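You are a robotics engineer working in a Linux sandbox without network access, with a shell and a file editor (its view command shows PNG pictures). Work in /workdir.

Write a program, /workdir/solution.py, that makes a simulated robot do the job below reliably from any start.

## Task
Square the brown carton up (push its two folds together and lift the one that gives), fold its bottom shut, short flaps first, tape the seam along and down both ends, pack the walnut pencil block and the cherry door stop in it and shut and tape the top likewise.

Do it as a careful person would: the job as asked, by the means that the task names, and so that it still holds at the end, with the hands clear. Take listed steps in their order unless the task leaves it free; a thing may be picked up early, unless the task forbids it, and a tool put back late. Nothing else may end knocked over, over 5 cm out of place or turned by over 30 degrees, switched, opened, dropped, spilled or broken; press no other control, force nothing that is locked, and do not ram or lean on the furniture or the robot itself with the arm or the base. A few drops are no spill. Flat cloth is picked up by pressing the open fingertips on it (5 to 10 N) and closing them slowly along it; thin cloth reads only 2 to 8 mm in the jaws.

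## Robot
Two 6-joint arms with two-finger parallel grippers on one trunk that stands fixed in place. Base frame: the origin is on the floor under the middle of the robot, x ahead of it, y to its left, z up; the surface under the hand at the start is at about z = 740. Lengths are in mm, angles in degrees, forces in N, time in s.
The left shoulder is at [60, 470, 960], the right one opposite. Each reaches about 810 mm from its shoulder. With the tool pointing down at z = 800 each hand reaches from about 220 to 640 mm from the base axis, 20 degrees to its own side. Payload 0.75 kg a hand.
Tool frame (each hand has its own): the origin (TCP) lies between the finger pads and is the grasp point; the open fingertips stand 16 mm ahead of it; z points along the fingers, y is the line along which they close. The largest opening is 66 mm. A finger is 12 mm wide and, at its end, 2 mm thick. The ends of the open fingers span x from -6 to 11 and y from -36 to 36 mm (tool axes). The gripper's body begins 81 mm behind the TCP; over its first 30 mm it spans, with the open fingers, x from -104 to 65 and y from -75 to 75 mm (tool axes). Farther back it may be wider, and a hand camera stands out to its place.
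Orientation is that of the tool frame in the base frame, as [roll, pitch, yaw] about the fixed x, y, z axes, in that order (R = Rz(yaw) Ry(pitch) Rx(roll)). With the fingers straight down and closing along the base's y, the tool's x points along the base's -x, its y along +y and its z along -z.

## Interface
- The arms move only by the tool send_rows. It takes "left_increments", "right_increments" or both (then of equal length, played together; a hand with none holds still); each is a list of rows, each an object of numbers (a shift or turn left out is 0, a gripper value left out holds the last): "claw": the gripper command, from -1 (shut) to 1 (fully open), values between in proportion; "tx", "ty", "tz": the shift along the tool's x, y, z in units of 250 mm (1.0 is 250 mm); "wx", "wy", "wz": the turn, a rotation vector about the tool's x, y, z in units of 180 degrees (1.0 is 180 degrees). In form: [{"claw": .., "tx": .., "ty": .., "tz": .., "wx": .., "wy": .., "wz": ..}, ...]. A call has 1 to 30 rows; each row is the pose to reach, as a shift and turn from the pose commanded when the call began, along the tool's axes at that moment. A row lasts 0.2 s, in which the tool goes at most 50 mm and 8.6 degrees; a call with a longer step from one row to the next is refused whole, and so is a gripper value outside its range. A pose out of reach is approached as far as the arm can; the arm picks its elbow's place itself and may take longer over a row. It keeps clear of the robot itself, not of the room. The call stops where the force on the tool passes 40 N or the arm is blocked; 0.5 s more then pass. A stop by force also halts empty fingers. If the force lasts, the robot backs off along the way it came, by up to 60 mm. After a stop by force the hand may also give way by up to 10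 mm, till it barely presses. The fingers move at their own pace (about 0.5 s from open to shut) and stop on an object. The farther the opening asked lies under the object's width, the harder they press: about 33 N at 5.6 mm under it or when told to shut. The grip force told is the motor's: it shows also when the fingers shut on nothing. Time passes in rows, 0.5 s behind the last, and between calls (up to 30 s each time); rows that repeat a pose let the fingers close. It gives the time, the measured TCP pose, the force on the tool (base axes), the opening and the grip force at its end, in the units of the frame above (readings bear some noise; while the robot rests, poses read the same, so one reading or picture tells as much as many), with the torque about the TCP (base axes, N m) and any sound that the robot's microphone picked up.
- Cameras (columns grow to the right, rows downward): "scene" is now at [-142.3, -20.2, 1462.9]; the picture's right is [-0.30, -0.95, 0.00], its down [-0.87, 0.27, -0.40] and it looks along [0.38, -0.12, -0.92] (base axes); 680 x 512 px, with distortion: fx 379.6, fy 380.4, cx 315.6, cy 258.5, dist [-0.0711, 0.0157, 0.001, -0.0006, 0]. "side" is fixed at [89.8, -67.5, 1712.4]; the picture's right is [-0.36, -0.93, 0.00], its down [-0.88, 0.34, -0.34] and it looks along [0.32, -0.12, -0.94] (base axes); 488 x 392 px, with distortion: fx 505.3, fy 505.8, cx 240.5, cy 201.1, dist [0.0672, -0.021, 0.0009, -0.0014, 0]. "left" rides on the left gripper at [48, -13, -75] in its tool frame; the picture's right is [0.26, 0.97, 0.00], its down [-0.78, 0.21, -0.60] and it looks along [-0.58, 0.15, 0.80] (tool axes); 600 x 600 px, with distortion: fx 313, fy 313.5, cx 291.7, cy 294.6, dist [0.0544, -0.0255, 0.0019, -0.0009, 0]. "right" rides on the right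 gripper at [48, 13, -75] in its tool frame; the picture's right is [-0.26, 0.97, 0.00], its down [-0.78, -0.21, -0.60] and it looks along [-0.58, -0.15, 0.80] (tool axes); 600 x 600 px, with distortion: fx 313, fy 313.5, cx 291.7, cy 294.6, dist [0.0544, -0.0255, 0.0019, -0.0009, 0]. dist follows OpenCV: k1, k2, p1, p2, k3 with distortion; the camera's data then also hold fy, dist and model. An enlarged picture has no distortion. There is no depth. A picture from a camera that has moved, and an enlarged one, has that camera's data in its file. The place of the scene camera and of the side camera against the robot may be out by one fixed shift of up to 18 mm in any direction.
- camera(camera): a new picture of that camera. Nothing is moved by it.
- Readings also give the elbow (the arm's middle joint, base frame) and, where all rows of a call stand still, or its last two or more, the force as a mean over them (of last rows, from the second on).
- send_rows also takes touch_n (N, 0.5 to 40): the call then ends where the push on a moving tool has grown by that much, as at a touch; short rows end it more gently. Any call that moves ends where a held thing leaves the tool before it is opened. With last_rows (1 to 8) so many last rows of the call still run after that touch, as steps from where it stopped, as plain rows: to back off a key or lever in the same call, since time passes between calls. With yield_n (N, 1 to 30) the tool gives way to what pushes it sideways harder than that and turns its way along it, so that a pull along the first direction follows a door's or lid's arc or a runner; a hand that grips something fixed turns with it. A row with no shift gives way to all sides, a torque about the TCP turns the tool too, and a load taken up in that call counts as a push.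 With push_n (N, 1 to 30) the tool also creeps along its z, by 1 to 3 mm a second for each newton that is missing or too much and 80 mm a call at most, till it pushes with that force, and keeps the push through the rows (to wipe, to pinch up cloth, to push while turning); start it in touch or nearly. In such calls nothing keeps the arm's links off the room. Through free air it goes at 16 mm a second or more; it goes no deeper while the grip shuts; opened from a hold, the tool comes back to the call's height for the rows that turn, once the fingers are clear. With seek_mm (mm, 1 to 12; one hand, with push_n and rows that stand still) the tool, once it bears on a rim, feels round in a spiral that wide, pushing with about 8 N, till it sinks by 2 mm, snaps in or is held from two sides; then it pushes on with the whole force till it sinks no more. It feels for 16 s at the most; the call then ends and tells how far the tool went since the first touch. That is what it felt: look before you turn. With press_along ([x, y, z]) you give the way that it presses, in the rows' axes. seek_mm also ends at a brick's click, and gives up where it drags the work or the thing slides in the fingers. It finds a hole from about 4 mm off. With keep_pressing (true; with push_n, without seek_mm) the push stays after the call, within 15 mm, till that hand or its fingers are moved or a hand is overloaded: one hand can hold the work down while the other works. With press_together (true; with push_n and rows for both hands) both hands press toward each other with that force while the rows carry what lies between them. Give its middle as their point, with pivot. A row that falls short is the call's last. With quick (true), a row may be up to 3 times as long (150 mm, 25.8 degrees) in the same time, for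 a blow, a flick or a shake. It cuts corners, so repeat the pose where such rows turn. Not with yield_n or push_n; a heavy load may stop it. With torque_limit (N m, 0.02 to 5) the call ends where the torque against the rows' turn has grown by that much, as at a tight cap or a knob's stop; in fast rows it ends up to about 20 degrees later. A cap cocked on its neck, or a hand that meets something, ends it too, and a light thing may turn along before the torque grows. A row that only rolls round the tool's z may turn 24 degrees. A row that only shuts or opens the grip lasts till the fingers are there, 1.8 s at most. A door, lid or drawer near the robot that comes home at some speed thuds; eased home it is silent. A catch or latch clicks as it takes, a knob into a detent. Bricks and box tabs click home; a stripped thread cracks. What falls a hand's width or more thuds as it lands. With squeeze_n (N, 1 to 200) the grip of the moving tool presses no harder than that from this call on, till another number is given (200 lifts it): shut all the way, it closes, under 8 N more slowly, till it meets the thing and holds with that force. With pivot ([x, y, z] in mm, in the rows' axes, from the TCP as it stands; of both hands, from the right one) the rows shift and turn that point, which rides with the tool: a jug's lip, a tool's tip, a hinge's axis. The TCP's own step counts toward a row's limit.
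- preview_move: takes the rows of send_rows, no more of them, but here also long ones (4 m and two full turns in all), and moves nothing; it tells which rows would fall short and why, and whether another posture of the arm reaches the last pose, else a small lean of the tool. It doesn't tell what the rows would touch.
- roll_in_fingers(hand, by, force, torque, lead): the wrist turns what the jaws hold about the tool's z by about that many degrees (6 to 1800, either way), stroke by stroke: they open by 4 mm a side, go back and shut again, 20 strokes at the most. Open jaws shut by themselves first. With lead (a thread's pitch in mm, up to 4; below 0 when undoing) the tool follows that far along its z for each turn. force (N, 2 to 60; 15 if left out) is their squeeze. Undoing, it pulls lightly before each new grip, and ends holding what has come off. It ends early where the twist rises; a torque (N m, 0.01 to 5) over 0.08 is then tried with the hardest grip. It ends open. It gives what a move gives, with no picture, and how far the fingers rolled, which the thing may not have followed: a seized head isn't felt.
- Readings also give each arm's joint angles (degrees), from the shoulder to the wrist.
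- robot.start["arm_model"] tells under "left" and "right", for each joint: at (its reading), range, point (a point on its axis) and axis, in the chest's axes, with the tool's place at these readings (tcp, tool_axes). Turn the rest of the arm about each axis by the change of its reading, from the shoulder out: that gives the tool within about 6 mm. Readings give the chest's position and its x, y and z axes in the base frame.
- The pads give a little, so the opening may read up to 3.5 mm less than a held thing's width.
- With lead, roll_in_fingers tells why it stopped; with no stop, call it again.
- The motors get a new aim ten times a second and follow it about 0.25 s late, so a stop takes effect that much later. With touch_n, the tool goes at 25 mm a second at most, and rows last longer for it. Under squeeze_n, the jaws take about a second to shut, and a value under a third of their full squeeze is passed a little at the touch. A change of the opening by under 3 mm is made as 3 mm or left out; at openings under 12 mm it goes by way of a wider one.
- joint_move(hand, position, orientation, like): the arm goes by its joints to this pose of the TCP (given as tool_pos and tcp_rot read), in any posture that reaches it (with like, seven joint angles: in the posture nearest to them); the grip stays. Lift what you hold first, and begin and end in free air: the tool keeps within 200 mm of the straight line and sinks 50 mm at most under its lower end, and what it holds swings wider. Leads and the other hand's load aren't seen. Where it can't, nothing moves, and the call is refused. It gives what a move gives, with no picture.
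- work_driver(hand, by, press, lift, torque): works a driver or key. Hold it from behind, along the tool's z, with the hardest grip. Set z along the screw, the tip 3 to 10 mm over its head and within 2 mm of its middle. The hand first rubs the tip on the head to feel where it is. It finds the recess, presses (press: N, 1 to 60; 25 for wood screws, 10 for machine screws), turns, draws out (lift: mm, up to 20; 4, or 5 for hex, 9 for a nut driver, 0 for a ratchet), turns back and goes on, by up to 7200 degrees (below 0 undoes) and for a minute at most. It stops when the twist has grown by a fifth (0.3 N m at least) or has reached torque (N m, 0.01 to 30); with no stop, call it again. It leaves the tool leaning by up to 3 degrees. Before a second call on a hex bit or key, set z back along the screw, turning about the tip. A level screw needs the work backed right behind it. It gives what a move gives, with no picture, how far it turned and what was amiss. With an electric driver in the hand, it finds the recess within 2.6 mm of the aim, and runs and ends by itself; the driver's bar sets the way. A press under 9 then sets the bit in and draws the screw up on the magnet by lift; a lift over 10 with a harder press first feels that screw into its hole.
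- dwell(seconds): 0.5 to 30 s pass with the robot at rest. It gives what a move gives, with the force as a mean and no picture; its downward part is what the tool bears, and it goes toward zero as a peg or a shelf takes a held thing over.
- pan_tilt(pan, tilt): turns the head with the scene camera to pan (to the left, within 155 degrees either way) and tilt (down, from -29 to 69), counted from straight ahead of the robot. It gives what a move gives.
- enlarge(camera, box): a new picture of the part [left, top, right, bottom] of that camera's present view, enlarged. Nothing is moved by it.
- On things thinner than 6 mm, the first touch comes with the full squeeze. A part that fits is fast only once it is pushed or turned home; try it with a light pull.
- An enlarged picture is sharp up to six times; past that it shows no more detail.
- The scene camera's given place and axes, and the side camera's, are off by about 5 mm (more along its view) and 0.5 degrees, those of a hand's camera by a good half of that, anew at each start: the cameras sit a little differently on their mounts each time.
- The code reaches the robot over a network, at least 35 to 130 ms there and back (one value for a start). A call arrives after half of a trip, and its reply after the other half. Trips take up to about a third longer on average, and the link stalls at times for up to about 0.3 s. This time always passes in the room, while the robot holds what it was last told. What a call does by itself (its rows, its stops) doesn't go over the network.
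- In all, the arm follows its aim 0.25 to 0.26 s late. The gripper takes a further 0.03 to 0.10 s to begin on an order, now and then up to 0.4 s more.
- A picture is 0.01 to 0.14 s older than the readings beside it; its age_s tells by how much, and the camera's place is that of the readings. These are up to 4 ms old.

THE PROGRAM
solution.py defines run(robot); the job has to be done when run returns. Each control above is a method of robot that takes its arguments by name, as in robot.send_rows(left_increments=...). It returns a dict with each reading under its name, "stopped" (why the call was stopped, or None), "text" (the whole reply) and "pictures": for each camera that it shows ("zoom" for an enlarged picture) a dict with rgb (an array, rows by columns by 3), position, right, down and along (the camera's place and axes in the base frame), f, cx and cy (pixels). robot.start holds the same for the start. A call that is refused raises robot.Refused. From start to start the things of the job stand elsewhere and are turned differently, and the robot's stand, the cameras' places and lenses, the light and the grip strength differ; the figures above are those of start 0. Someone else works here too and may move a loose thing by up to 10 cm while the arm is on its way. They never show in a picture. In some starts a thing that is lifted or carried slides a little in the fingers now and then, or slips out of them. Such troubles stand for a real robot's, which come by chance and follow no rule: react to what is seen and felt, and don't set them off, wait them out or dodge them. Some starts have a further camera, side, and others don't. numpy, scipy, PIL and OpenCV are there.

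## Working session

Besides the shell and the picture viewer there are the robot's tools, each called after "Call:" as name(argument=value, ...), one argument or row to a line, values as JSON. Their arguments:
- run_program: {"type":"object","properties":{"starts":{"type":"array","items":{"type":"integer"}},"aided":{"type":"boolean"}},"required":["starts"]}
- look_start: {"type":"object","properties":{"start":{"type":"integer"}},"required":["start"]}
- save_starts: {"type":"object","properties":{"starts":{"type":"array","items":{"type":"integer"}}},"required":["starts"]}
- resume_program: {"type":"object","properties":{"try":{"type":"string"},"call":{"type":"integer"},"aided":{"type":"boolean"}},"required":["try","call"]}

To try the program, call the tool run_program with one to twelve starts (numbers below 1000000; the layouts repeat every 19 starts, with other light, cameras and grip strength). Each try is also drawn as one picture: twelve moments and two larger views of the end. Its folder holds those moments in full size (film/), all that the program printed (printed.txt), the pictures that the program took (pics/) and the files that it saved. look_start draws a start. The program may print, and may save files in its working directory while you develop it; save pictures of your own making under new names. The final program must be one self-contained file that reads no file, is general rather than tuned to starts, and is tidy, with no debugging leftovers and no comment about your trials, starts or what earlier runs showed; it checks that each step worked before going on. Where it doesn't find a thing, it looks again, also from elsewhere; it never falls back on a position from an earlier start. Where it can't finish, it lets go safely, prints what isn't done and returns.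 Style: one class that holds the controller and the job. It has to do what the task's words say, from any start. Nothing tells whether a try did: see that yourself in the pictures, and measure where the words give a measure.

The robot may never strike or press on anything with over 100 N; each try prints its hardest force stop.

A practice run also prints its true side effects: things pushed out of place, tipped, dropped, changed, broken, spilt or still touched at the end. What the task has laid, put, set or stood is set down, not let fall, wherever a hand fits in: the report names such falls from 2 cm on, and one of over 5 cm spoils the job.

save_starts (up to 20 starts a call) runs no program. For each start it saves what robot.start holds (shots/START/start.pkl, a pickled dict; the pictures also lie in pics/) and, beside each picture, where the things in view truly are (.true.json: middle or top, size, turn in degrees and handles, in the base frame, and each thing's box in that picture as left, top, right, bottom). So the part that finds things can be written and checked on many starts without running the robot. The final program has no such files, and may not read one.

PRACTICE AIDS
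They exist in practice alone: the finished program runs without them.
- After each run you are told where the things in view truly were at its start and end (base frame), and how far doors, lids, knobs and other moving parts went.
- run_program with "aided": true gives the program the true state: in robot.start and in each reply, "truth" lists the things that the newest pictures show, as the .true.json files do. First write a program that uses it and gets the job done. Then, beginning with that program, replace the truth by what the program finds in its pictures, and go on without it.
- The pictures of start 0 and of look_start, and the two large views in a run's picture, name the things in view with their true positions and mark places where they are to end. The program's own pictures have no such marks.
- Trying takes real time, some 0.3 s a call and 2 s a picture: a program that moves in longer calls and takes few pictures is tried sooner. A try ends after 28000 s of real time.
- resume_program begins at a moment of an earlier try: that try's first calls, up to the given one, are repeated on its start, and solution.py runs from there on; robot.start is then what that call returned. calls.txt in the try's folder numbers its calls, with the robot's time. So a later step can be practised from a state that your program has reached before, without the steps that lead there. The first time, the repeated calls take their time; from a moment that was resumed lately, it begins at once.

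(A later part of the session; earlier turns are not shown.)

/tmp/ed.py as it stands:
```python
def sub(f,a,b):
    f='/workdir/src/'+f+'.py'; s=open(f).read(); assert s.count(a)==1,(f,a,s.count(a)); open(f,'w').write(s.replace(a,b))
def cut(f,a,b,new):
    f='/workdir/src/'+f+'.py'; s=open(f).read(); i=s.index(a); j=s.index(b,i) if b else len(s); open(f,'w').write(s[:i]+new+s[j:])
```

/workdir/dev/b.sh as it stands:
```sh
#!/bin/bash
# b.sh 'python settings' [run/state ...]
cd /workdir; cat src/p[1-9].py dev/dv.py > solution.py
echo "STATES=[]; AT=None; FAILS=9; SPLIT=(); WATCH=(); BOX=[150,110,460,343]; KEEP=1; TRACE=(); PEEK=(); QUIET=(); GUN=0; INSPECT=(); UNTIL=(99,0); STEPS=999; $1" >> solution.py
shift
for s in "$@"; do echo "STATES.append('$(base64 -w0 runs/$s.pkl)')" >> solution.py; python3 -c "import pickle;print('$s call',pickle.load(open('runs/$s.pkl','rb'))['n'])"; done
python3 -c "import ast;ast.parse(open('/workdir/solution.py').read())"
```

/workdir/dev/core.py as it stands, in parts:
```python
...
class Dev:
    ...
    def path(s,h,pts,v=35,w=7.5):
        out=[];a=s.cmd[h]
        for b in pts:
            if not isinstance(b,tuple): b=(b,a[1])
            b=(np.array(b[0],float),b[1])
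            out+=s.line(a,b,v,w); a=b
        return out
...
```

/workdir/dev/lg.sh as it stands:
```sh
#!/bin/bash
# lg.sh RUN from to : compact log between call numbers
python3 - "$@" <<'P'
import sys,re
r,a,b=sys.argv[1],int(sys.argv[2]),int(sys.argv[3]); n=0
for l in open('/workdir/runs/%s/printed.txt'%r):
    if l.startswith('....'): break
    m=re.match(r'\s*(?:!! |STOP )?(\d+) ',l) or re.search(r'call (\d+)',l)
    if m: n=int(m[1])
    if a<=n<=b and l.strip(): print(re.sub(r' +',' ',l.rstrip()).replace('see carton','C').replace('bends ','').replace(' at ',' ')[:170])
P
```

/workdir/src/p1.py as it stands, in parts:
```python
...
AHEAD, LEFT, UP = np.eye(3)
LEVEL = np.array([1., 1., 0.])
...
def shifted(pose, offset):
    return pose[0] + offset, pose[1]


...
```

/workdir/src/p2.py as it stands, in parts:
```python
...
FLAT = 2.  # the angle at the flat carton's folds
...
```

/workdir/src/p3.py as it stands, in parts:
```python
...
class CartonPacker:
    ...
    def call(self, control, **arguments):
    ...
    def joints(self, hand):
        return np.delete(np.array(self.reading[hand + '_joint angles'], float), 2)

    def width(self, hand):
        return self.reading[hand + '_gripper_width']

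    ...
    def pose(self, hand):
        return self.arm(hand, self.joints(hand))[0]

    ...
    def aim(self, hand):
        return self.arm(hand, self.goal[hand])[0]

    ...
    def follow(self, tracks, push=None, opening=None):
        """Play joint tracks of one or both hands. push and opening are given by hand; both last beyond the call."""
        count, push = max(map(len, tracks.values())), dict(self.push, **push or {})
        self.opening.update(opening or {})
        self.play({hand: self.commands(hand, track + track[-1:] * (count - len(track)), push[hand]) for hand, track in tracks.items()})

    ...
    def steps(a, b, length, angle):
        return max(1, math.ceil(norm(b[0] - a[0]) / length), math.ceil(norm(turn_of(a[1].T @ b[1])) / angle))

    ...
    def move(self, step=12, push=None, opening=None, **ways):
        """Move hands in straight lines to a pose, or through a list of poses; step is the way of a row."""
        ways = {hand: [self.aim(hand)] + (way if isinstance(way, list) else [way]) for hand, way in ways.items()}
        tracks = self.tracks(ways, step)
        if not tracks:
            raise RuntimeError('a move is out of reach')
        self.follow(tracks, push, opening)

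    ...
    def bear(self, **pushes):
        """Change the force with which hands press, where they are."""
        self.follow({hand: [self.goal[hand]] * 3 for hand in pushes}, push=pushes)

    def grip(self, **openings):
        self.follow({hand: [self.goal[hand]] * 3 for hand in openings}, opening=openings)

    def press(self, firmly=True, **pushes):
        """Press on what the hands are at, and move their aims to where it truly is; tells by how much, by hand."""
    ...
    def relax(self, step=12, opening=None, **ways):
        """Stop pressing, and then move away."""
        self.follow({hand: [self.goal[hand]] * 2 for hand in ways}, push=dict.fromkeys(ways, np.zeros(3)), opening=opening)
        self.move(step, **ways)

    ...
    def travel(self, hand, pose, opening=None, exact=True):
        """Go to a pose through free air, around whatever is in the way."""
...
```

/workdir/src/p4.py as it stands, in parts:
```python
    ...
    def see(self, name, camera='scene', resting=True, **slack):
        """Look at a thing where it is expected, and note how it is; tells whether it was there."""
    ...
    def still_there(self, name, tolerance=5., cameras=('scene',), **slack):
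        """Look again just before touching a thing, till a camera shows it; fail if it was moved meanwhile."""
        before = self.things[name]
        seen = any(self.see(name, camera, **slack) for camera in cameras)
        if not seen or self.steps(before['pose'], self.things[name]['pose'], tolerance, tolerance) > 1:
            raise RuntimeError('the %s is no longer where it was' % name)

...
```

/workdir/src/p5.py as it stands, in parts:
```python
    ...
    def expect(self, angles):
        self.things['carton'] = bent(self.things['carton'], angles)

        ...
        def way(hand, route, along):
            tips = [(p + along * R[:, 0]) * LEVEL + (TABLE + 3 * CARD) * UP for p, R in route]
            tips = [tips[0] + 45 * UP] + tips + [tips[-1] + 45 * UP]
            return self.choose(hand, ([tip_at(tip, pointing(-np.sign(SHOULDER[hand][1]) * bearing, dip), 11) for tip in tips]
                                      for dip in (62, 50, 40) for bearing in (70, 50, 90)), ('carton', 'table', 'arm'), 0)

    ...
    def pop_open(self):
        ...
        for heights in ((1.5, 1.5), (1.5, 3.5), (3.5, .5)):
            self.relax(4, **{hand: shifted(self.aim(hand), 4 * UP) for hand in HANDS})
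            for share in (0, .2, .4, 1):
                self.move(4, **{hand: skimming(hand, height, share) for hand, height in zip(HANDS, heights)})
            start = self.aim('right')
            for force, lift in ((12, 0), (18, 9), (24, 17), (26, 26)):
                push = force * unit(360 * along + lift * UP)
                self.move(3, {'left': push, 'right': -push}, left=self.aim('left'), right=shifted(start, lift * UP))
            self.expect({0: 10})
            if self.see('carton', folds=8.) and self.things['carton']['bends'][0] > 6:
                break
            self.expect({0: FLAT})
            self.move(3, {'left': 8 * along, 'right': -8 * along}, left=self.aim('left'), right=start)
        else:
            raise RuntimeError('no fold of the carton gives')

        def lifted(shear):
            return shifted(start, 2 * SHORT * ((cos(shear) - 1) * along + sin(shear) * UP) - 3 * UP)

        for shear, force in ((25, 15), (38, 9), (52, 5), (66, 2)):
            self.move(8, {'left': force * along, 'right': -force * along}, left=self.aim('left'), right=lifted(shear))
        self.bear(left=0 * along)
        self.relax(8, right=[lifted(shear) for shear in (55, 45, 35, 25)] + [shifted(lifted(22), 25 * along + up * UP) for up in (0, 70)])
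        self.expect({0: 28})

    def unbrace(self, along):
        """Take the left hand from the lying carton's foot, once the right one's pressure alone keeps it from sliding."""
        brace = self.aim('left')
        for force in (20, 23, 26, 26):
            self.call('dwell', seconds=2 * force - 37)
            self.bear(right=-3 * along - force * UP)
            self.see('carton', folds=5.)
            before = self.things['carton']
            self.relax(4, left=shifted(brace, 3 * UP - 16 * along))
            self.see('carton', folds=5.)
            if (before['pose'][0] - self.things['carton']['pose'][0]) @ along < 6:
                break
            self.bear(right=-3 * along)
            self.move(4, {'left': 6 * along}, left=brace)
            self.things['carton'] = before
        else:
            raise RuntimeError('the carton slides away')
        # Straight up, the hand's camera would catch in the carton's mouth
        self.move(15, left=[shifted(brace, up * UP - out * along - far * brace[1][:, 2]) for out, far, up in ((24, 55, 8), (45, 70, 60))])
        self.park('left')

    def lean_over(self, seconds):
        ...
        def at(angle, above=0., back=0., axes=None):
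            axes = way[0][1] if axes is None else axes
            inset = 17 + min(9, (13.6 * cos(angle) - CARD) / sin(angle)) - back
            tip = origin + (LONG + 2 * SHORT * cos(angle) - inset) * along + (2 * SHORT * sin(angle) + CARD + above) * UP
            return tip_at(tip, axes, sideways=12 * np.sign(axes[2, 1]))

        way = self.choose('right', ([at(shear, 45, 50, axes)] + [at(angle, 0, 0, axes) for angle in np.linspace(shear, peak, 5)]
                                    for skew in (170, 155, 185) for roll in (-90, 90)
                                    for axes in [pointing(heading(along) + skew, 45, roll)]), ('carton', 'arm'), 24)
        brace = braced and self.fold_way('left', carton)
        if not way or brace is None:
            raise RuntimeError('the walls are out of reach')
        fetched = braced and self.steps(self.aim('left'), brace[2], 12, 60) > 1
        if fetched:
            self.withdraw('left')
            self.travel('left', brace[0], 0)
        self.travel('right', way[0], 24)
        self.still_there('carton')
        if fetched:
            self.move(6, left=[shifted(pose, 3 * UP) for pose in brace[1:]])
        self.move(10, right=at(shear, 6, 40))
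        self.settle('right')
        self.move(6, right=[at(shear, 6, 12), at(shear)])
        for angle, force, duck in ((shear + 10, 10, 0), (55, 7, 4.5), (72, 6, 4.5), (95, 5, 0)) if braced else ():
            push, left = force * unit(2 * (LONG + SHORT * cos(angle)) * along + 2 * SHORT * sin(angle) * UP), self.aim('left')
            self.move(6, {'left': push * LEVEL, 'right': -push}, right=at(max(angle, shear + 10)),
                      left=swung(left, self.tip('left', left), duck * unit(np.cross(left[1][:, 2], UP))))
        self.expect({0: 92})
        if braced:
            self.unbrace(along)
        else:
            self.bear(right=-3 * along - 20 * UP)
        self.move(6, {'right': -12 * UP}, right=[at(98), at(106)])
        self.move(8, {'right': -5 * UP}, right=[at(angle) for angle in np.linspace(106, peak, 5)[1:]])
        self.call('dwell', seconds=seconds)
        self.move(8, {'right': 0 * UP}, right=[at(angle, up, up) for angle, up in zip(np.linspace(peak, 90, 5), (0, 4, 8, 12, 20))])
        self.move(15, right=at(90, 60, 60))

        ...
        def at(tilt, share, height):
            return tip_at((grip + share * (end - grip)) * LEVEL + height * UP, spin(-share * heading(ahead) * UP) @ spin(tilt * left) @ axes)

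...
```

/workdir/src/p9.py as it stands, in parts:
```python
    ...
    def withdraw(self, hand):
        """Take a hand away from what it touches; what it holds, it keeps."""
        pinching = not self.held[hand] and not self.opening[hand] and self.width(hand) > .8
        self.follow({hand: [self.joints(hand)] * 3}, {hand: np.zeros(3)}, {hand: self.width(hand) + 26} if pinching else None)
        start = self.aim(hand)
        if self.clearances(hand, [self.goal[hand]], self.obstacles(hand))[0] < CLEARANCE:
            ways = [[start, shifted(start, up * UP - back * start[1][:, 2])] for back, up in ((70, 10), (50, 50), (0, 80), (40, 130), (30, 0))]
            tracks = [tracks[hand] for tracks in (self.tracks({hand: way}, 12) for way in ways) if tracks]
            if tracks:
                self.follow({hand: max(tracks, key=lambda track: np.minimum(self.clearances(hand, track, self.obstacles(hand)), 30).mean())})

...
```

```bash
cd /workdir; cat > /tmp/e.py <<'E'
import sys; sys.path.insert(0,'/tmp')
from ed import *
cut('p5',"    def unbrace(self, along):","        # Straight up, the hand",
'''    def unbrace(self, along):
        """Take the left hand from the lying carton's foot, once the right one's pressure alone keeps it there.
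        The fingers open a little first, for their tips may be wedged in the fold."""
        brace = self.aim('left')
        for force in (20, 23, 26):
            self.call('dwell', seconds=2 * force - 37)
            self.bear(right=-3 * along - force * UP)
            self.see('carton', folds=5.)
            before = self.things['carton']
            self.relax(4, {'left': force - 10.}, left=[shifted(brace, 6 * UP - out * along) for out in (0, 4, 18)])
            self.see('carton', folds=5.)
            if self.steps(before['pose'], self.things['carton']['pose'], 8, 4) == 1:
                break
            self.bear(right=-3 * along)
            self.move(4, {'left': 6 * along}, left=shifted(brace, 6 * UP))
            self.things['carton'] = before
        else:
            raise RuntimeError('the carton slides away')
''')
sub('p5',"((24, 55, 8), (45, 70, 60))","((26, 55, 8), (45, 70, 60))")
sub('p9',"""        pinching = not self.held[hand] and not self.opening[hand] and self.width(hand) > .8
        self.follow({hand: [self.joints(hand)] * 3}, {hand: np.zeros(3)}, {hand: self.width(hand) + 26} if pinching else None)
""","""        shut, wider = not self.held[hand] and not self.opening[hand], 26 if self.width(hand) > .8 else 10
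        self.follow({hand: [self.joints(hand)] * 3}, {hand: np.zeros(3)}, {hand: self.width(hand) + wider} if shut else None)
""")
E
python3 /tmp/e.py; dev/b.sh "TRACE=('square',); PEEK=('unbrace',); STEPS=1; FAILS=0" 104_start148/s_4_1
```

```text
104_start148/s_4_1 call 210
```

Call:
resume_program(
  try="104_start148",
  call=210,
  aided=true,
)

```text
start 148: the program ran to its end; ended at 487 s after 56 calls; force stops 0; side effects: order right is still touched; order left is still touched; picture: runs/106_start148/film.png
truly, at the start (base frame, mm): brown carton middle [445.0, -130.0, 742.0], turned -90.0 degrees; walnut pencil block middle [553.0, 168.0, 759.0], turned -99.0 degrees; brown carton inside top [400.0, -130.0, 818.0], turned -90.0 degrees; cherry door stop middle [381.0, 168.0, 757.0], turned 78.0 degrees; brown carton left bottom flap middle [360.0, -100.0, 748.0], turned to 0.0 degrees (shut 90.0, open 0.0); brown carton front bottom flap middle [356.0, -130.0, 742.0], turned to 0.0 degrees (shut 90.0, open 0.0); brown carton back bottom flap middle [356.0, -280.0, 751.0], turned to 0.0 degrees (shut 90.0, open 0.0); brown carton left wall middle [445.0, -100.0, 748.0], turned to 2.0 degrees (shut 90.0, open 0.0); brown carton back wall middle [445.0, -280.0, 751.0], turned to 178.0 degrees (shut 90.0, open 0.0); brown carton left top flap middle [530.0, -100.0, 748.0], turned to 0.0 degrees (shut 90.0, open 0.0); brown carton front top flap middle [534.0, -130.0, 742.0], turned to 0.0 degrees (shut 90.0, open 0.0); brown carton back top flap middle [534.0, -280.0, 751.0], turned to 0.0 degrees (shut 90.0, open 0.0); red tape gun middle [465.0, -480.0, 769.0], turned 0.0 degrees
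truly, at the end (base frame, mm): brown carton middle [405.0, -115.0, 747.0], turned -88.0 degrees; walnut pencil block middle [553.0, 168.0, 759.0], turned -99.0 degrees; brown carton inside top [360.0, -120.0, 824.0], turned -88.0 degrees; cherry door stop middle [381.0, 168.0, 757.0], turned 78.0 degrees; brown carton left wall middle [401.0, -1.0, 828.0], turned to 98.2 degrees (shut 90.0, open 0.0); brown carton right wall middle [408.0, -214.0, 819.0], turned to 98.2 degrees (shut 90.0, open 0.0); brown carton left top flap middle [486.0, 2.0, 828.0], turned to 0.0 degrees (shut 90.0, open 0.0); brown carton back wall middle [405.0, -100.0, 900.0], turned to 81.8 degrees (shut 90.0, open 0.0); brown carton right bottom flap middle [323.0, -217.0, 819.0], turned to 0.0 degrees (shut 90.0, open 0.0); brown carton right top flap middle [493.0, -212.0, 819.0], turned to 0.0 degrees (shut 90.0, open 0.0); brown carton left bottom flap middle [316.0, -3.0, 828.0], turned to 0.0 degrees (shut 90.0, open 0.0); brown carton back bottom flap middle [316.0, -103.0, 900.0], turned to 0.0 degrees (shut 90.0, open 0.0); brown carton back top flap middle [493.0, -97.0, 900.0], turned to 0.0 degrees (shut 90.0, open 0.0); brown carton front top flap middle [494.0, -112.0, 747.0], turned to 0.0 degrees (shut 90.0, open 0.0); brown carton front bottom flap middle [316.0, -118.0, 747.0], turned to 0.1 degrees (shut 90.0, open 0.0); red tape gun middle [465.0, -480.0, 769.0], turned 0.0 degrees
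truly, parts that move: brown carton left bottom flap turns from 90 (shut) to 0 (open) degrees: 0 at the start, 0 to 0 on the way, 0 at the end; brown carton front bottom flap turns from 90 (shut) to 0 (open) degrees: 0 at the start, 0 to 0.2 on the way, 0.1 at the end; brown carton back bottom flap turns from 90 (shut) to 0 (open) degrees: 0 at the start, 0 to 0 on the way, 0 at the end; brown carton left wall turns from 90 (shut) to 0 (open) degrees: 2 at the start, 2 to 98.3 on the way, 98.2 at the end; brown carton back wall turns from 90 (shut) to 0 (open) degrees: 178 at the start, 81.7 to 178 on the way, 81.8 at the end; brown carton left top flap turns from 90 (shut) to 0 (open) degrees: 0 at the start, 0 to 0 on the way, 0 at the end; brown carton front top flap turns from 90 (shut) to 0 (open) degrees: 0 at the start, 0 to 0 on the way, 0 at the end; brown carton back top flap turns from 90 (shut) to 0 (open) degrees: 0 at the start, 0 to 0 on the way, 0 at the end
0,0,0,0,0,0] err [0,-2,-8] [-2,-3,-1]
STOP 248 stopped in row 3 (right hand): the held thing left the tool; the commanded pose is now the measured one
    250 unbrace:13 R[404,-202,892] o[5,-1,4] F[-1,-2,1] w23.8 [93,0,0,0,0,0,0,0,0]
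    252 unbrace:14 L[406,-3,744] o[7,1,5] F[-3,8,3] w12.9 [98,0,0,0,0,0,0,0,0]
    255 unbrace:6 R[406,-207,887] o[7,-6,-1] F[7,1,20] w26.2 [98,0,0,0,0,0,0,0,0]
  256 see carton 0.81 at [404,-110,819] yaw -89 bends [96,-1,0,0,0,0,1,1,0] true [98,0,0,0,0,0,0,0,0] err [0,-2,-7] [-1,-3,-1]
    258 unbrace:9 L[406,-5,745] o[6,-1,5] F[3,-1,6] w13.9 [98,0,0,0,0,0,0,0,0]
    260 unbrace:9 L[390,1,746] o[-9,-13,6] F[4,-12,-5] w16.3 [98,0,0,0,0,0,0,0,0]
  261 see carton 0.78 at [396,-107,818] yaw -85 bends [96,-1,0,1,-1,0,0,0,0] true [98,0,0,0,0,0,0,0,0] err [2,-3,-10] [-1,-3,-1]
    263 unbrace:13 R[402,-201,890] o[4,0,2] F[-2,-3,0] w23.8 [96,0,0,0,0,0,0,0,0]
    265 unbrace:14 L[405,-4,746] o[5,0,6] F[-4,10,4] w15.3 [98,0,0,0,0,0,0,0,0]
!! 266 4_1 the carton slides away square:1328 lean_over:1310 unbrace:1269 [98,0,0,0,0,0,0,0,0]



....................................................................................................................................................................................................................................................................................................................................................................................................................................................................................................................................................................................................................................................................................................................................................................................................................................................................................................................................................................................................................................................................................................................................................................................................................................................................................................................................................
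!! 266 4_1 the carton slides away square:1328 lean_over:1310 unbrace:1269 [98,0,0,0,0,0,0,0,0]
== end at (4, 0) call 266 t 486
```

```bash
cd /workdir; dev/lg.sh 106_start148 210 270
```

```text
== 4_1 square call 210 t 402 cpu 1
 211 C 0.84 [403,-186,762] yaw -90 [14,0,0,0,0,0,0,1,0] true [14,0,0,0,0,0,0,0,0] err [-3,-3,0] [-3,-3,0]
 216 C 0.84 [403,-186,762] yaw -90 [14,0,0,0,0,0,0,1,0] true [14,0,0,0,0,0,0,0,0] err [-3,-3,1] [-3,-3,0]
 217 lean_over:27 R[397,-384,782] o[0,1,1] F[0,0,0] w24.1
 220 lean_over:29 R[398,-347,775] o[1,-2,0] F[0,-1,2] w24.1
 221 lean_over:32 R[398,-337,802] o[1,1,3] F[2,-7,0] w24.8 L[408,-9,744] o[9,-5,10] F[-1,9,7] w0.0
 222 lean_over:32 R[401,-294,863] o[3,-4,2] F[0,-5,-1] w26.5 L[407,-8,743] o[7,-4,9] F[3,3,6] w0.0
 223 lean_over:32 R[401,-258,882] o[3,-3,1] F[1,-3,-1] w25.5 L[406,-7,743] o[6,-3,9] F[0,5,6] w0.0
STOP 224 stopped in row 10 (right hand): the held thing left the tool; the commanded pose is now the measured one
 225 lean_over:32 R[404,-204,889] o[5,-4,1] F[0,-3,4] w23.1 L[408,-5,742] o[8,-1,8] F[3,4,8] w0.0
 228 unbrace:6 R[404,-205,888] o[6,-4,0] F[3,-1,18] w23.8 [94,0,0,0,0,0,0,0,0]
 229 C 0.83 [404,-108,818] yaw -89 [95,0,0,0,0,0,1,1,0] true [94,0,0,0,0,0,0,0,0] err [-3,-2,0] [-2,-3,-1]
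 231 unbrace:9 L[406,-5,743] o[7,-1,9] F[1,2,12] w7.5 [97,0,0,0,0,0,0,0,0]
 233 unbrace:9 L[391,2,744] o[-9,-12,4] F[4,-11,-6] w10.5 [96,0,0,0,0,0,0,0,0]
 234 C 0.81 [396,-106,819] yaw -85 [95,0,0,0,0,0,1,1,0] true [96,0,0,0,0,0,0,0,0] err [1,-3,-6] [-2,-2,-1]
 236 unbrace:13 R[403,-201,891] o[4,-1,3] F[-2,-2,0] w25.2 [92,0,0,0,0,0,0,0,0]
 238 unbrace:14 L[406,-3,744] o[7,1,4] F[-2,9,3] w9.5 [96,0,0,0,0,0,0,0,0]
 241 unbrace:6 R[406,-208,888] o[7,-7,0] F[5,0,20] w25.2 [96,0,0,0,0,0,0,0,0]
 242 C 0.82 [404,-111,818] yaw -87 [95,0,0,0,0,0,1,1,0] true [96,0,0,0,0,0,0,0,0] err [0,-3,-5] [-2,-2,-1]
 244 unbrace:9 L[404,-6,744] o[5,-2,4] F[-1,2,6] w11.2 [97,0,0,0,0,0,0,0,0]
 246 unbrace:9 L[390,0,745] o[-10,-14,5] F[5,-13,-6] w13.9 [97,0,0,0,0,0,0,0,0]
 247 C 0.78 [396,-109,818] yaw -84 [95,-1,0,0,0,0,0,1,0] true [97,0,0,0,0,0,0,0,0] err [0,-2,-8] [-2,-3,-1]
STOP 248 stopped in row 3 (right hand): the held thing left the tool; the commanded pose is now the measured one
 250 unbrace:13 R[404,-202,892] o[5,-1,4] F[-1,-2,1] w23.8 [93,0,0,0,0,0,0,0,0]
 252 unbrace:14 L[406,-3,744] o[7,1,5] F[-3,8,3] w12.9 [98,0,0,0,0,0,0,0,0]
 255 unbrace:6 R[406,-207,887] o[7,-6,-1] F[7,1,20] w26.2 [98,0,0,0,0,0,0,0,0]
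 256 C 0.81 [404,-110,819] yaw -89 [96,-1,0,0,0,0,1,1,0] true [98,0,0,0,0,0,0,0,0] err [0,-2,-7] [-1,-3,-1]
 258 unbrace:9 L[406,-5,745] o[6,-1,5] F[3,-1,6] w13.9 [98,0,0,0,0,0,0,0,0]
 260 unbrace:9 L[390,1,746] o[-9,-13,6] F[4,-12,-5] w16.3 [98,0,0,0,0,0,0,0,0]
 261 C 0.78 [396,-107,818] yaw -85 [96,-1,0,1,-1,0,0,0,0] true [98,0,0,0,0,0,0,0,0] err [2,-3,-10] [-1,-3,-1]
 263 unbrace:13 R[402,-201,890] o[4,0,2] F[-2,-3,0] w23.8 [96,0,0,0,0,0,0,0,0]
 265 unbrace:14 L[405,-4,746] o[5,0,6] F[-4,10,4] w15.3 [98,0,0,0,0,0,0,0,0]
!! 266 4_1 the carton slides away square:1328 lean_over:1310 unbrace:1269 [98,0,0,0,0,0,0,0,0]
```

```bash
cd /workdir; cat > /tmp/e.py <<'E'
import sys; sys.path.insert(0,'/tmp')
from ed import *
cut('p5',"    def unbrace(self, along):","        # Straight up, the hand",
'''    def unbrace(self, along):
        """Take the left hand from the lying carton's foot; the right one's pressure must keep it there."""
        brace = self.aim('left')
        self.see('carton', folds=5.)
        self.relax(4, left=shifted(brace, 6 * UP - 18 * along))
        self.still_there('carton', 6, folds=5.)
''')
sub('p5',"""        if braced:
            self.unbrace(along)
        else:
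            self.bear(right=-3 * along - 20 * UP)
""","""        self.bear(right=-3 * along - 20 * UP)
        if braced:
            self.unbrace(along)
""")
sub('p5',"""        self.expect({0: 28})
""","""        self.expect({0: 22})
        # The left fingertips may be wedged in the fold; opening frees them
        self.move(4, opening={'left': 10.}, left=shifted(self.pose('left'), 3 * UP))
        self.grip(left=10.)
        self.move(4, left=shifted(self.aim('left'), 4 * UP - 16 * along))
        self.grip(left=0.)
""")
cut('p5',"        fetched = braced and self.steps","        self.move(10, right=at(shear, 6, 40))",
"""        if braced and self.steps(self.aim('left'), brace[1], 20, 20) > 1:
            self.travel('left', brace[0], 0)
        self.travel('right', way[0], 24)
        self.still_there('carton')
        if braced:
            self.move(6, {'left': -4 * UP}, left=brace[1:])
""")
sub('p5',"{'left': push * LEVEL, 'right': -push}, right=at(max","{'left': push * LEVEL - 4 * UP, 'right': -push}, right=at(max")
E
python3 /tmp/e.py; dev/b.sh "TRACE=('square',); PEEK=('unbrace',); STEPS=2; FAILS=0" 101_start148/s_4_0
```

```text
101_start148/s_4_0 call 140
```

Call:
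resume_program(
  try="101_start148",
  call=140,
  aided=true,
)

```text
start 148: the program ran to its end; ended at 377 s after 26 calls; force stops 0; side effects: order is still touched; order left is still touched; picture: runs/107_start148/film.png
truly, at the start (base frame, mm): brown carton middle [445.0, -130.0, 742.0], turned -90.0 degrees; walnut pencil block middle [553.0, 168.0, 759.0], turned -99.0 degrees; brown carton inside top [400.0, -130.0, 818.0], turned -90.0 degrees; cherry door stop middle [381.0, 168.0, 757.0], turned 78.0 degrees; brown carton left bottom flap middle [360.0, -100.0, 748.0], turned to 0.0 degrees (shut 90.0, open 0.0); brown carton front bottom flap middle [356.0, -130.0, 742.0], turned to 0.0 degrees (shut 90.0, open 0.0); brown carton back bottom flap middle [356.0, -280.0, 751.0], turned to 0.0 degrees (shut 90.0, open 0.0); brown carton left wall middle [445.0, -100.0, 748.0], turned to 2.0 degrees (shut 90.0, open 0.0); brown carton back wall middle [445.0, -280.0, 751.0], turned to 178.0 degrees (shut 90.0, open 0.0); brown carton left top flap middle [530.0, -100.0, 748.0], turned to 0.0 degrees (shut 90.0, open 0.0); brown carton front top flap middle [534.0, -130.0, 742.0], turned to 0.0 degrees (shut 90.0, open 0.0); brown carton back top flap middle [534.0, -280.0, 751.0], turned to 0.0 degrees (shut 90.0, open 0.0); red tape gun middle [465.0, -480.0, 769.0], turned 0.0 degrees
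truly, at the end (base frame, mm): brown carton middle [414.0, -102.0, 742.0], turned -86.0 degrees; walnut pencil block middle [553.0, 168.0, 759.0], turned -99.0 degrees; brown carton inside top [370.0, -106.0, 819.0], turned -86.0 degrees; cherry door stop middle [381.0, 168.0, 757.0], turned 78.0 degrees; brown carton left wall middle [412.0, -72.0, 748.0], turned to 2.0 degrees (shut 90.0, open 0.0); brown carton left top flap middle [496.0, -66.0, 748.0], turned to 0.1 degrees (shut 90.0, open 0.0); brown carton left bottom flap middle [327.0, -79.0, 748.0], turned to 0.1 degrees (shut 90.0, open 0.0); brown carton front top flap middle [503.0, -96.0, 742.0], turned to 0.0 degrees (shut 90.0, open 0.0); brown carton front bottom flap middle [325.0, -109.0, 742.0], turned to -0.0 degrees (shut 90.0, open 0.0); brown carton right wall middle [428.0, -282.0, 744.0], turned to 2.0 degrees (shut 90.0, open 0.0); brown carton back wall middle [426.0, -252.0, 751.0], turned to 178.0 degrees (shut 90.0, open 0.0); brown carton right bottom flap middle [343.0, -289.0, 744.0], turned to -0.1 degrees (shut 90.0, open 0.0); brown carton right top flap middle [513.0, -275.0, 744.0], turned to -0.1 degrees (shut 90.0, open 0.0); brown carton back bottom flap middle [337.0, -259.0, 751.0], turned to 0.5 degrees (shut 90.0, open 0.0); brown carton back top flap middle [514.0, -245.0, 751.0], turned to 0.5 degrees (shut 90.0, open 0.0); red tape gun middle [465.0, -480.0, 769.0], turned 0.0 degrees
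truly, parts that move: brown carton left bottom flap turns from 90 (shut) to 0 (open) degrees: 0 at the start, 0 to 0.1 on the way, 0.1 at the end; brown carton front bottom flap turns from 90 (shut) to 0 (open) degrees: 0 at the start, 0 to 0 on the way, -0 at the end; brown carton back bottom flap turns from 90 (shut) to 0 (open) degrees: 0 at the start, 0 to 0.5 on the way, 0.5 at the end; brown carton left wall turns from 90 (shut) to 0 (open) degrees: 2 at the start, 2 to 2 on the way, 2 at the end; brown carton back wall turns from 90 (shut) to 0 (open) degrees: 178 at the start, 178 to 178 on the way, 178 at the end; brown carton left top flap turns from 90 (shut) to 0 (open) degrees: 0 at the start, 0 to 0.1 on the way, 0.1 at the end; brown carton front top flap turns from 90 (shut) to 0 (open) degrees: 0 at the start, 0 to 0 on the way, 0 at the end; brown carton back top flap turns from 90 (shut) to 0 (open) degrees: 0 at the start, 0 to 0.5 on the way, 0.5 at the end
== 4_0 pop_open call 140 t 338 cpu 1
  141 see carton 0.81 at [400,-186,746] yaw -89 bends [2,0,0,-1,1,0,0,1,0] true [?,?,0,?,0,?,?,?,0] err [-3,-4,0] [-2,-3,0]
  148 see carton 0.81 at [400,-186,746] yaw -89 bends [2,0,0,-1,1,0,1,1,0] true [2,0,0,0,0,0,0,0,0] err [-3,-4,0] [-2,-3,0]
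  161 see carton 0.53 at [408,-187,753] yaw -90 bends [7,0,0,-1,1,0,0,1,0] true [2,0,0,0,0,0,0,0,0] err [2,-4,-1] [2,-3,-15]
STOP 165 stopped in row 5 (right hand): the arm was blocked; the commanded pose is now the measured one
!! 166 4_0 a move was stopped: stopped in row 5 (right hand): the arm was blocked; the commanded pose pop_open:1247 move:2163 move:780 [2,0,0,0,0,0,0,0,0]



....................................................................................................................................................................................................................................................................................................................................................................................................................................................................................................................................................................................................................................................................................................................................................................................................................................................................................................................................................................................................................................................................................................................................................................................................................................................................................................................................................
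!! 166 4_0 a move was stopped: stopped in row 5 (right hand): the arm was blocked; the commanded pose pop_open:1247 move:2163 move:780 [2,0,0,0,0,0,0,0,0]
== end at (4, 0) call 166 t 377
```

```bash
cd /workdir; dev/lg.sh 107_start148 140 270
```

```text
== 4_0 pop_open call 140 t 338 cpu 1
 141 C 0.81 [400,-186,746] yaw -89 [2,0,0,-1,1,0,0,1,0] true [?,?,0,?,0,?,?,?,0] err [-3,-4,0] [-2,-3,0]
 148 C 0.81 [400,-186,746] yaw -89 [2,0,0,-1,1,0,1,1,0] true [2,0,0,0,0,0,0,0,0] err [-3,-4,0] [-2,-3,0]
 161 C 0.53 [408,-187,753] yaw -90 [7,0,0,-1,1,0,0,1,0] true [2,0,0,0,0,0,0,0,0] err [2,-4,-1] [2,-3,-15]
STOP 165 stopped in row 5 (right hand): the arm was blocked; the commanded pose is now the measured one
!! 166 4_0 a move was stopped: stopped in row 5 (right hand): the arm was blocked; the commanded pose pop_open:1247 move:2163 move:780 [2,0,0,0,0,0,0,0,0]
```

```bash
cd /workdir; cat > /tmp/e.py <<'E'
import sys; sys.path.insert(0,'/tmp')
from ed import *
sub('p5',"""            self.expect({0: 10})
            if self.see('carton', folds=8.) and self.things['carton']['bends'][0] > 6:
                break
            self.expect({0: FLAT})
""","""            flat = self.things['carton']
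            self.expect({0: 13})
            if self.see('carton', folds=8.) and self.things['carton']['bends'][0] > 10:
                break
            self.things['carton'] = flat
""")
E
python3 /tmp/e.py; for r in runs/09[0-9]_* runs/101_*; do grep -A12 "== 4_0 " $r/printed.txt | grep "see carton" | sed -n '3,4p' | sed -n 's/.*see carton \([0-9.]*\).*bends \[\([0-9]*\),.*true \[\([0-9?]*\),.*/\1:\2\/\3/p'; done | tr '\n' ' '; dev/b.sh "TRACE=('square',); PEEK=('unbrace',); STEPS=2; FAILS=0" 101_start148/s_4_0
```

```text
0.74:14/14 0.77:23/23 0.59:5/2 0.84:13/14 0.18:15/2 0.13:5/2 0.79:14/14 0.85:24/24 0.79:14/14 0.83:22/22 0.81:12/13 0.83:23/24 0.81:13/13 0.83:23/24 0.72:14/14 0.84:23/24 0.59:5/2 0.61:4/2 0.78:14/14 0.83:24/24 0.77:13/14 0.82:21/22 0.82:14/14 0.85:21/22 0.81:14/14 0.85:22/22 0.83:14/14 0.86:23/23 0.81:2/2 0.81:2/2 0.81:14/14 0.86:22/23 0.78:14/14 0.83:25/24 0.56:5/2 0.78:14/14 0.69:15/15 0.82:22/22 0.77:15/16 0.84:20/21 0.85:14/14 0.85:21/22 0.79:14/14 0.84:22/22 0.33:11/? 0.32:10/? 0.80:14/15 0.85:21/22 0.83:13/13 0.86:25/24 0.81:2/2 0.81:2/2 0.79:14/14 0.84:23/23 0.84:13/14 0.86:21/22 0.80:14/14 0.86:22/23 0.76:14/14 0.83:22/22 0.57:5/2 0.82:13/14 0.82:13/14 0.85:21/22 0.48:14/2 0.83:13/13 0.77:15/15 0.79:21/21 101_start148/s_4_0 call 140
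```

Call:
resume_program(
  try="101_start148",
  call=140,
  aided=true,
)

```text
start 148: the program ran to its end; ended at 486 s after 81 calls; force stops 0; side effects: none; picture: runs/108_start148/film.png
truly, at the start (base frame, mm): brown carton middle [445.0, -130.0, 742.0], turned -90.0 degrees; walnut pencil block middle [553.0, 168.0, 759.0], turned -99.0 degrees; brown carton inside top [400.0, -130.0, 818.0], turned -90.0 degrees; cherry door stop middle [381.0, 168.0, 757.0], turned 78.0 degrees; brown carton left bottom flap middle [360.0, -100.0, 748.0], turned to 0.0 degrees (shut 90.0, open 0.0); brown carton front bottom flap middle [356.0, -130.0, 742.0], turned to 0.0 degrees (shut 90.0, open 0.0); brown carton back bottom flap middle [356.0, -280.0, 751.0], turned to 0.0 degrees (shut 90.0, open 0.0); brown carton left wall middle [445.0, -100.0, 748.0], turned to 2.0 degrees (shut 90.0, open 0.0); brown carton back wall middle [445.0, -280.0, 751.0], turned to 178.0 degrees (shut 90.0, open 0.0); brown carton left top flap middle [530.0, -100.0, 748.0], turned to 0.0 degrees (shut 90.0, open 0.0); brown carton front top flap middle [534.0, -130.0, 742.0], turned to 0.0 degrees (shut 90.0, open 0.0); brown carton back top flap middle [534.0, -280.0, 751.0], turned to 0.0 degrees (shut 90.0, open 0.0); red tape gun middle [465.0, -480.0, 769.0], turned 0.0 degrees
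truly, at the end (base frame, mm): brown carton middle [393.0, -124.0, 742.0], turned -92.0 degrees; walnut pencil block middle [553.0, 168.0, 759.0], turned -99.0 degrees; brown carton inside top [348.0, -123.0, 818.0], turned -92.0 degrees; cherry door stop middle [381.0, 168.0, 757.0], turned 78.0 degrees; red tape gun middle [465.0, -480.0, 769.0], turned 0.0 degrees; brown carton left bottom flap middle [311.0, -14.0, 819.0], turned to 0.0 degrees (shut 90.0, open 0.0); brown carton left wall middle [396.0, -16.0, 819.0], turned to 90.9 degrees (shut 90.0, open 0.0); brown carton right bottom flap middle [305.0, -227.0, 819.0], turned to 0.0 degrees (shut 90.0, open 0.0); brown carton right wall middle [390.0, -230.0, 819.0], turned to 90.9 degrees (shut 90.0, open 0.0); blue buffing cloth middle [651.0, 405.0, 758.0], its own corners [[542.0, 376.0, 741.0], [650.0, 402.0, 741.0], [771.0, 472.0, 741.0], [674.0, 341.0, 741.0]], 26% lying open; brown carton left top flap middle [481.0, -19.0, 819.0], turned to 0.0 degrees (shut 90.0, open 0.0); brown carton right top flap middle [475.0, -232.0, 819.0], turned to 0.0 degrees (shut 90.0, open 0.0)
truly, parts that move: brown carton left bottom flap turns from 90 (shut) to 0 (open) degrees: 0 at the start, 0 to 0 on the way, 0 at the end; brown carton front bottom flap turns from 90 (shut) to 0 (open) degrees: 0 at the start, 0 to 0.1 on the way, 0.1 at the end; brown carton back bottom flap turns from 90 (shut) to 0 (open) degrees: 0 at the start, 0 to 0 on the way, 0 at the end; brown carton left wall turns from 90 (shut) to 0 (open) degrees: 2 at the start, 2 to 135 on the way, 90.9 at the end; brown carton back wall turns from 90 (shut) to 0 (open) degrees: 178 at the start, 45 to 178 on the way, 89.1 at the end;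 brown carton left top flap turns from 90 (shut) to 0 (open) degrees: 0 at the start, 0 to 0 on the way, 0 at the end; brown carton front top flap turns from 90 (shut) to 0 (open) degrees: 0 at the start, 0 to 1.7 on the way, 1.2 at the end; brown carton back top flap turns from 90 (shut) to 0 (open) degrees: 0 at the start, 0 to 0 on the way, 0 at the end
,-2] F[3,-3,-2] w0.0 [94,0,0,0,0,1,0,0,0]
    202 lean_over:36 R[396,-194,883] o[2,-5,0] F[1,1,11] w26.2 
    203 lean_over:37 R[392,-140,846] o[0,-4,-1] F[-3,-2,3] w24.1 
    205 lean_over:39 R[396,-248,910] o[0,-2,1] F[3,1,-2] w24.1 
    206 lean_over:40 R[398,-289,948] o[-1,-3,-1] F[1,0,-1] w24.1 
  207 see carton 0.82 at [390,-131,818] yaw -91 bends [88,0,0,0,0,0,1,1,0] true [88,0,0,0,0,1,0,0,0] err [-3,-3,0] [-2,-2,-1]
  210 see carton 0.82 at [390,-131,818] yaw -91 bends [88,0,0,0,0,0,1,1,0] true [88,0,0,0,0,1,0,0,0] err [-3,-3,0] [-2,-2,-1]
    211 lean_over:25 R[383,-271,895] o[0,1,1] F[0,0,2] w24.1 
    212 lean_over:27 R[385,-231,889] o[1,1,1] F[-3,-2,2] w24.5 
    213 lean_over:33 R[386,-231,888] o[1,1,0] F[0,-1,19] w26.5 
    214 lean_over:36 R[385,-189,882] o[0,0,0] F[1,2,11] w26.2 
    215 lean_over:37 R[386,-140,845] o[0,-3,-1] F[-4,-3,5] w23.8 
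    217 lean_over:39 R[383,-245,908] o[-2,1,0] F[2,1,-2] w24.1 
    218 lean_over:40 R[383,-285,948] o[-1,1,0] F[1,0,-3] w24.1 
  219 see carton 0.83 at [390,-125,819] yaw -91 bends [91,0,0,0,0,0,2,1,0] true [91,0,0,0,0,1,0,0,0] err [-2,-3,0] [-3,-2,0]
== 5_0 stand_up call 221 t 486 cpu 4



....................................................................................................................................................................................................................................................................................................................................................................................................................................................................................................................................................................................................................................................................................................................................................................................................................................................................................................................................................................................................................................................................................................................................................................................................................................................................................................................................................

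== end at (5, 0) call 221 t 486
```

```bash
cd /workdir; dev/lg.sh 108_start148 140 270
```

```text
== 4_0 pop_open call 140 t 338 cpu 1
 141 C 0.80 [400,-186,746] yaw -89 [2,0,0,-1,0,0,0,1,0] true [?,?,0,?,0,?,?,?,0] err [-3,-4,0] [-3,-3,0]
 149 C 0.81 [400,-186,746] yaw -89 [2,0,0,-1,1,0,1,1,0] true [2,0,0,0,0,0,0,0,0] err [-3,-4,0] [-3,-3,0]
 162 C 0.77 [405,-187,761] yaw -90 [14,0,0,-1,0,0,1,0,0] true [14,0,0,0,0,0,0,0,0] err [-2,-2,-3] [-3,-2,0]
== 4_1 square call 173 t 392 cpu 2
 174 C 0.83 [399,-196,773] yaw -87 [22,0,0,-1,0,0,1,1,0] true [23,0,0,0,0,0,0,0,0] err [-3,-2,1] [-3,-2,0]
 183 C 0.84 [399,-196,773] yaw -87 [22,0,0,-1,0,0,0,1,0] true [23,0,0,0,0,0,0,0,0] err [-3,-2,1] [-3,-3,0]
 184 lean_over:24 L[394,-12,738] o[1,8,-2] F[-9,14,15] w0.0
 185 lean_over:25 R[403,-392,802] o[0,0,1] F[1,0,2] w24.1
 186 lean_over:27 R[402,-352,797] o[0,0,1] F[0,0,1] w24.1
 187 lean_over:30 R[395,-330,823] o[-6,10,4] F[1,-4,1] w29.9 L[396,-20,739] o[2,0,-2] F[0,6,5] w0.0
 188 lean_over:30 R[402,-310,864] o[2,-7,2] F[-1,-8,1] w28.2 L[396,-20,739] o[2,0,-1] F[1,4,6] w0.0
 189 lean_over:30 R[407,-283,886] o[9,-15,4] F[1,-10,3] w32.3 L[396,-18,739] o[2,2,-1] F[-1,7,8] w0.0
STOP 190 stopped in row 5 (right hand): the held thing left the tool; the commanded pose is now the measured one
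 191 lean_over:30 R[397,-218,889] o[1,-4,1] F[-2,-4,2] w24.5 L[396,-18,739] o[2,2,-1] F[0,6,10] w0.0
 192 lean_over:33 R[398,-219,889] o[2,-4,1] F[3,-2,19] w21.8
 193 C 0.84 [393,-121,818] yaw -91 [94,0,0,0,0,0,1,1,0] true [94,0,0,0,0,1,0,0,0] err [-2,-3,-2] [-2,-2,-1]
 195 unbrace:4 L[395,-17,739] o[2,3,-2] F[1,0,4] w0.0 [94,0,0,0,0,1,0,0,0]
 197 unbrace:4 L[389,-1,743] o[-3,1,-3] F[4,-3,-3] w0.0 [94,0,0,0,0,1,0,0,0]
 198 C 0.85 [392,-120,818] yaw -91 [94,0,0,0,0,0,1,1,0] true [94,0,0,0,0,1,0,0,0] err [-2,-3,0] [-3,-2,-1]
 200 unbrace:7 L[411,72,846] o[-2,1,-2] F[3,-3,-2] w0.0 [94,0,0,0,0,1,0,0,0]
 202 lean_over:36 R[396,-194,883] o[2,-5,0] F[1,1,11] w26.2
 203 lean_over:37 R[392,-140,846] o[0,-4,-1] F[-3,-2,3] w24.1
 205 lean_over:39 R[396,-248,910] o[0,-2,1] F[3,1,-2] w24.1
 206 lean_over:40 R[398,-289,948] o[-1,-3,-1] F[1,0,-1] w24.1
 207 C 0.82 [390,-131,818] yaw -91 [88,0,0,0,0,0,1,1,0] true [88,0,0,0,0,1,0,0,0] err [-3,-3,0] [-2,-2,-1]
 210 C 0.82 [390,-131,818] yaw -91 [88,0,0,0,0,0,1,1,0] true [88,0,0,0,0,1,0,0,0] err [-3,-3,0] [-2,-2,-1]
 211 lean_over:25 R[383,-271,895] o[0,1,1] F[0,0,2] w24.1
 212 lean_over:27 R[385,-231,889] o[1,1,1] F[-3,-2,2] w24.5
 213 lean_over:33 R[386,-231,888] o[1,1,0] F[0,-1,19] w26.5
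 214 lean_over:36 R[385,-189,882] o[0,0,0] F[1,2,11] w26.2
 215 lean_over:37 R[386,-140,845] o[0,-3,-1] F[-4,-3,5] w23.8
 217 lean_over:39 R[383,-245,908] o[-2,1,0] F[2,1,-2] w24.1
 218 lean_over:40 R[383,-285,948] o[-1,1,0] F[1,0,-3] w24.1
 219 C 0.83 [390,-125,819] yaw -91 [91,0,0,0,0,0,2,1,0] true [91,0,0,0,0,1,0,0,0] err [-2,-3,0] [-3,-2,0]
== 5_0 stand_up call 221 t 486 cpu 4
```

```bash
cd /workdir; cat > /tmp/e.py <<'E'
import sys; sys.path.insert(0,'/tmp')
from ed import *
sub('p5',"""            self.move(6, {'left': -4 * UP}, left=brace[1:])
""","""            self.move(6, left=brace[1])
            self.relax(4, left=shifted(brace[2], self.press(left=-5 * UP)['left'] + UP))
""")
E
python3 /tmp/e.py; dev/lg.sh 101_start130 15 135 | grep -v "see \(pencil\|door\|tape\|leaf\)" | cut -c1-140; ls runs/101_start130/*.pkl | grep s_ | tr '\n' ' '
```

```text
== 1_0 calibrate call 15 t 11 cpu 6
 16 C 0.73 [524,-435,746] yaw -91 [2,0,0,0,0,0,0,0,0] true [2,0,0,0,0,?,0,?,?] err [6,-23,-1] [6,-23,0]
 18 C 0.73 [524,-435,746] yaw -91 [2,0,0,0,1,0,0,0,0] true [2,0,0,0,0,?,0,?,?] err [6,-23,-1] [5,-23,0]
 30 C 0.73 [524,-435,746] yaw -91 [2,0,0,0,1,0,0,1,0] true [2,0,0,0,0,0,0,0,?] err [6,-23,-1] [5,-23,0]
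 cal [0. 0. 0. 0. 0. 0. 0. 0. 0. 0. 0. 0. 0. 0. 0.] [-0.7 0.8 -0.2 1.7 -1. 3.6 1.7 -5.1 1.3 0.7 -0.9 -2. 0. 0. 0.1] [-5.1 13.9 3.4 0.1 0.1 0
 [521,-419,746] yaw -91 [2,0,0,0,0,0,0,0,0] true [2,0,0,0,0,0,0,0,?] err [2,-7,-1] [2,-7,0]
== 2_0 bring_near call 30 t 57 cpu 8
 32 C 0.73 [520,-419,746] yaw -91 [2,0,0,0,1,0,0,0,0] true [2,0,0,0,0,?,0,?,?] err [2,-7,0] [2,-7,0]
 36 C 0.73 [520,-419,746] yaw -91 [2,0,0,0,1,0,0,0,0] true [2,0,0,0,0,?,0,?,?] err [2,-7,0] [2,-7,0]
 38 C 0.73 [520,-419,747] yaw -91 [2,0,0,0,1,0,0,1,0] true [2,0,0,0,0,0,0,0,?] err [2,-7,0] [2,-7,0]
 48 C 0.17 FAIL [400,-284,746] yaw -89 [2,0,0,0,1,0,0,0,0] true [2,0,0,0,0,0,0,0,?] err [-74,-29,0] [42,14,0]
 49 search carton 0.85 [423,-276,750] yaw -49 [2,0,0,0,1,0,0,0,0] true [?,0,0,0,0,?,?,?,?] err [-2,-3,4]
 50 C 0.84 [423,-278,748] yaw -49 [2,0,0,0,1,0,0,0,0] true [?,0,0,0,?,?,?,?,?] err [-2,-5,1]
 57 C 0.80 [424,-278,747] yaw -49 [2,0,1,0,1,0,0,0,0] true [2,0,0,0,?,0,0,0,?] err [-1,-5,1] [-2,-5,1]
 69 C 0.14 FAIL [413,-287,747] yaw -89 [2,0,0,0,1,0,0,0,0] true [2,0,0,0,?,0,0,0,?] err [-19,-12,1] [68,12,1]
 70 search carton 0.84 [395,-289,749] yaw -60 [2,0,1,0,1,0,0,0,0] true [?,0,0,?,?,?,0,?,?] err [-1,-4,3]
 71 C 0.82 [395,-290,747] yaw -60 [2,0,1,0,1,0,-1,0,0] true [?,0,0,?,?,?,0,?,?] err [-1,-5,1]
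 77 C 0.80 [394,-290,747] yaw -59 [2,0,1,0,1,0,-1,0,0] true [2,0,0,0,?,0,0,0,?] err [-1,-5,1] [-3,-5,1]
 89 C 0.12 FAIL [413,-286,747] yaw -89 [2,0,1,0,1,0,-1,0,0] true [2,0,0,0,?,0,0,0,?] err [-17,-10,0] [69,13,1]
 90 search carton 0.84 [394,-289,749] yaw -60 [2,0,1,0,1,0,-1,0,0] true [?,0,0,?,?,?,0,?,?] err [-1,-4,3]
 91 C 0.82 [393,-291,747] yaw -60 [2,0,1,0,1,0,-1,0,0] true [?,0,0,?,?,?,0,?,?] err [-1,-5,1]
 98 C 0.82 [393,-291,747] yaw -60 [2,0,1,0,1,0,-1,0,0] true [2,0,0,0,?,0,0,0,?] err [-1,-5,1] [-2,-6,1]
 110 C 0.12 FAIL [413,-284,747] yaw -89 [2,0,1,0,1,0,-1,0,0] true [2,0,0,0,?,0,0,0,?] err [-14,-5,1] [69,15,1]
 111 search carton 0.85 [390,-290,749] yaw -61 [2,0,1,0,1,1,-1,0,0] true [?,0,0,?,?,?,0,?,?] err [-2,-3,3]
 112 C 0.82 [391,-292,747] yaw -61 [2,0,1,0,1,1,-1,0,0] true [?,0,0,?,?,?,0,?,?] err [-2,-5,1]
 119 C 0.80 [390,-292,747] yaw -61 [2,0,1,0,1,1,-1,0,0] true [2,0,0,0,?,0,0,0,?] err [-2,-5,1] [-3,-6,1]
!! 131 2_0 the carton does not slide into place bring_near:1205 [2,0,0,0,?,0,0,0,?]
== 2_0 bring_near call 133 t 310 cpu 47
 135 C 0.11 FAIL [416,-280,747] yaw -90 [2,0,1,0,1,1,-1,0,0] true [?,0,0,?,?,?,0,?,?] err [-10,-1,0]
runs/101_start130/s_0_0.pkl runs/101_start130/s_1_0.pkl runs/101_start130/s_2_0.pkl runs/101_start130/s_2_0b.pkl runs/101_start130/s_2_0c.pkl runs/101_start130/s_2_0d.pkl runs/101_start130/s_2_0e.pkl runs/101_start130/s_2_0f.pkl runs/101_start130/s_fail131.pkl runs/101_start130/s_fail244.pkl runs/101_start130/s_fail365.pkl runs/101_start130/s_fail481.pkl runs/101_start130/s_fail599.pkl runs/101_start130/s_fail714.pkl 
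```

```bash
cd /workdir; dev/b.sh "TRACE=('bring_near',); PEEK=('drag',); STEPS=1; FAILS=0; WATCH=('carton',); BOX=[160,150,480,390]; _n=[0]
_d=Dev.drag
def _drag(s,g):
    _n[0]+=1
    if _n[0]>3: raise RuntimeError('enough')
    _d(s,g)
Dev.drag=_drag" 101_start130/s_2_0
```

```text
101_start130/s_2_0 call 30
```

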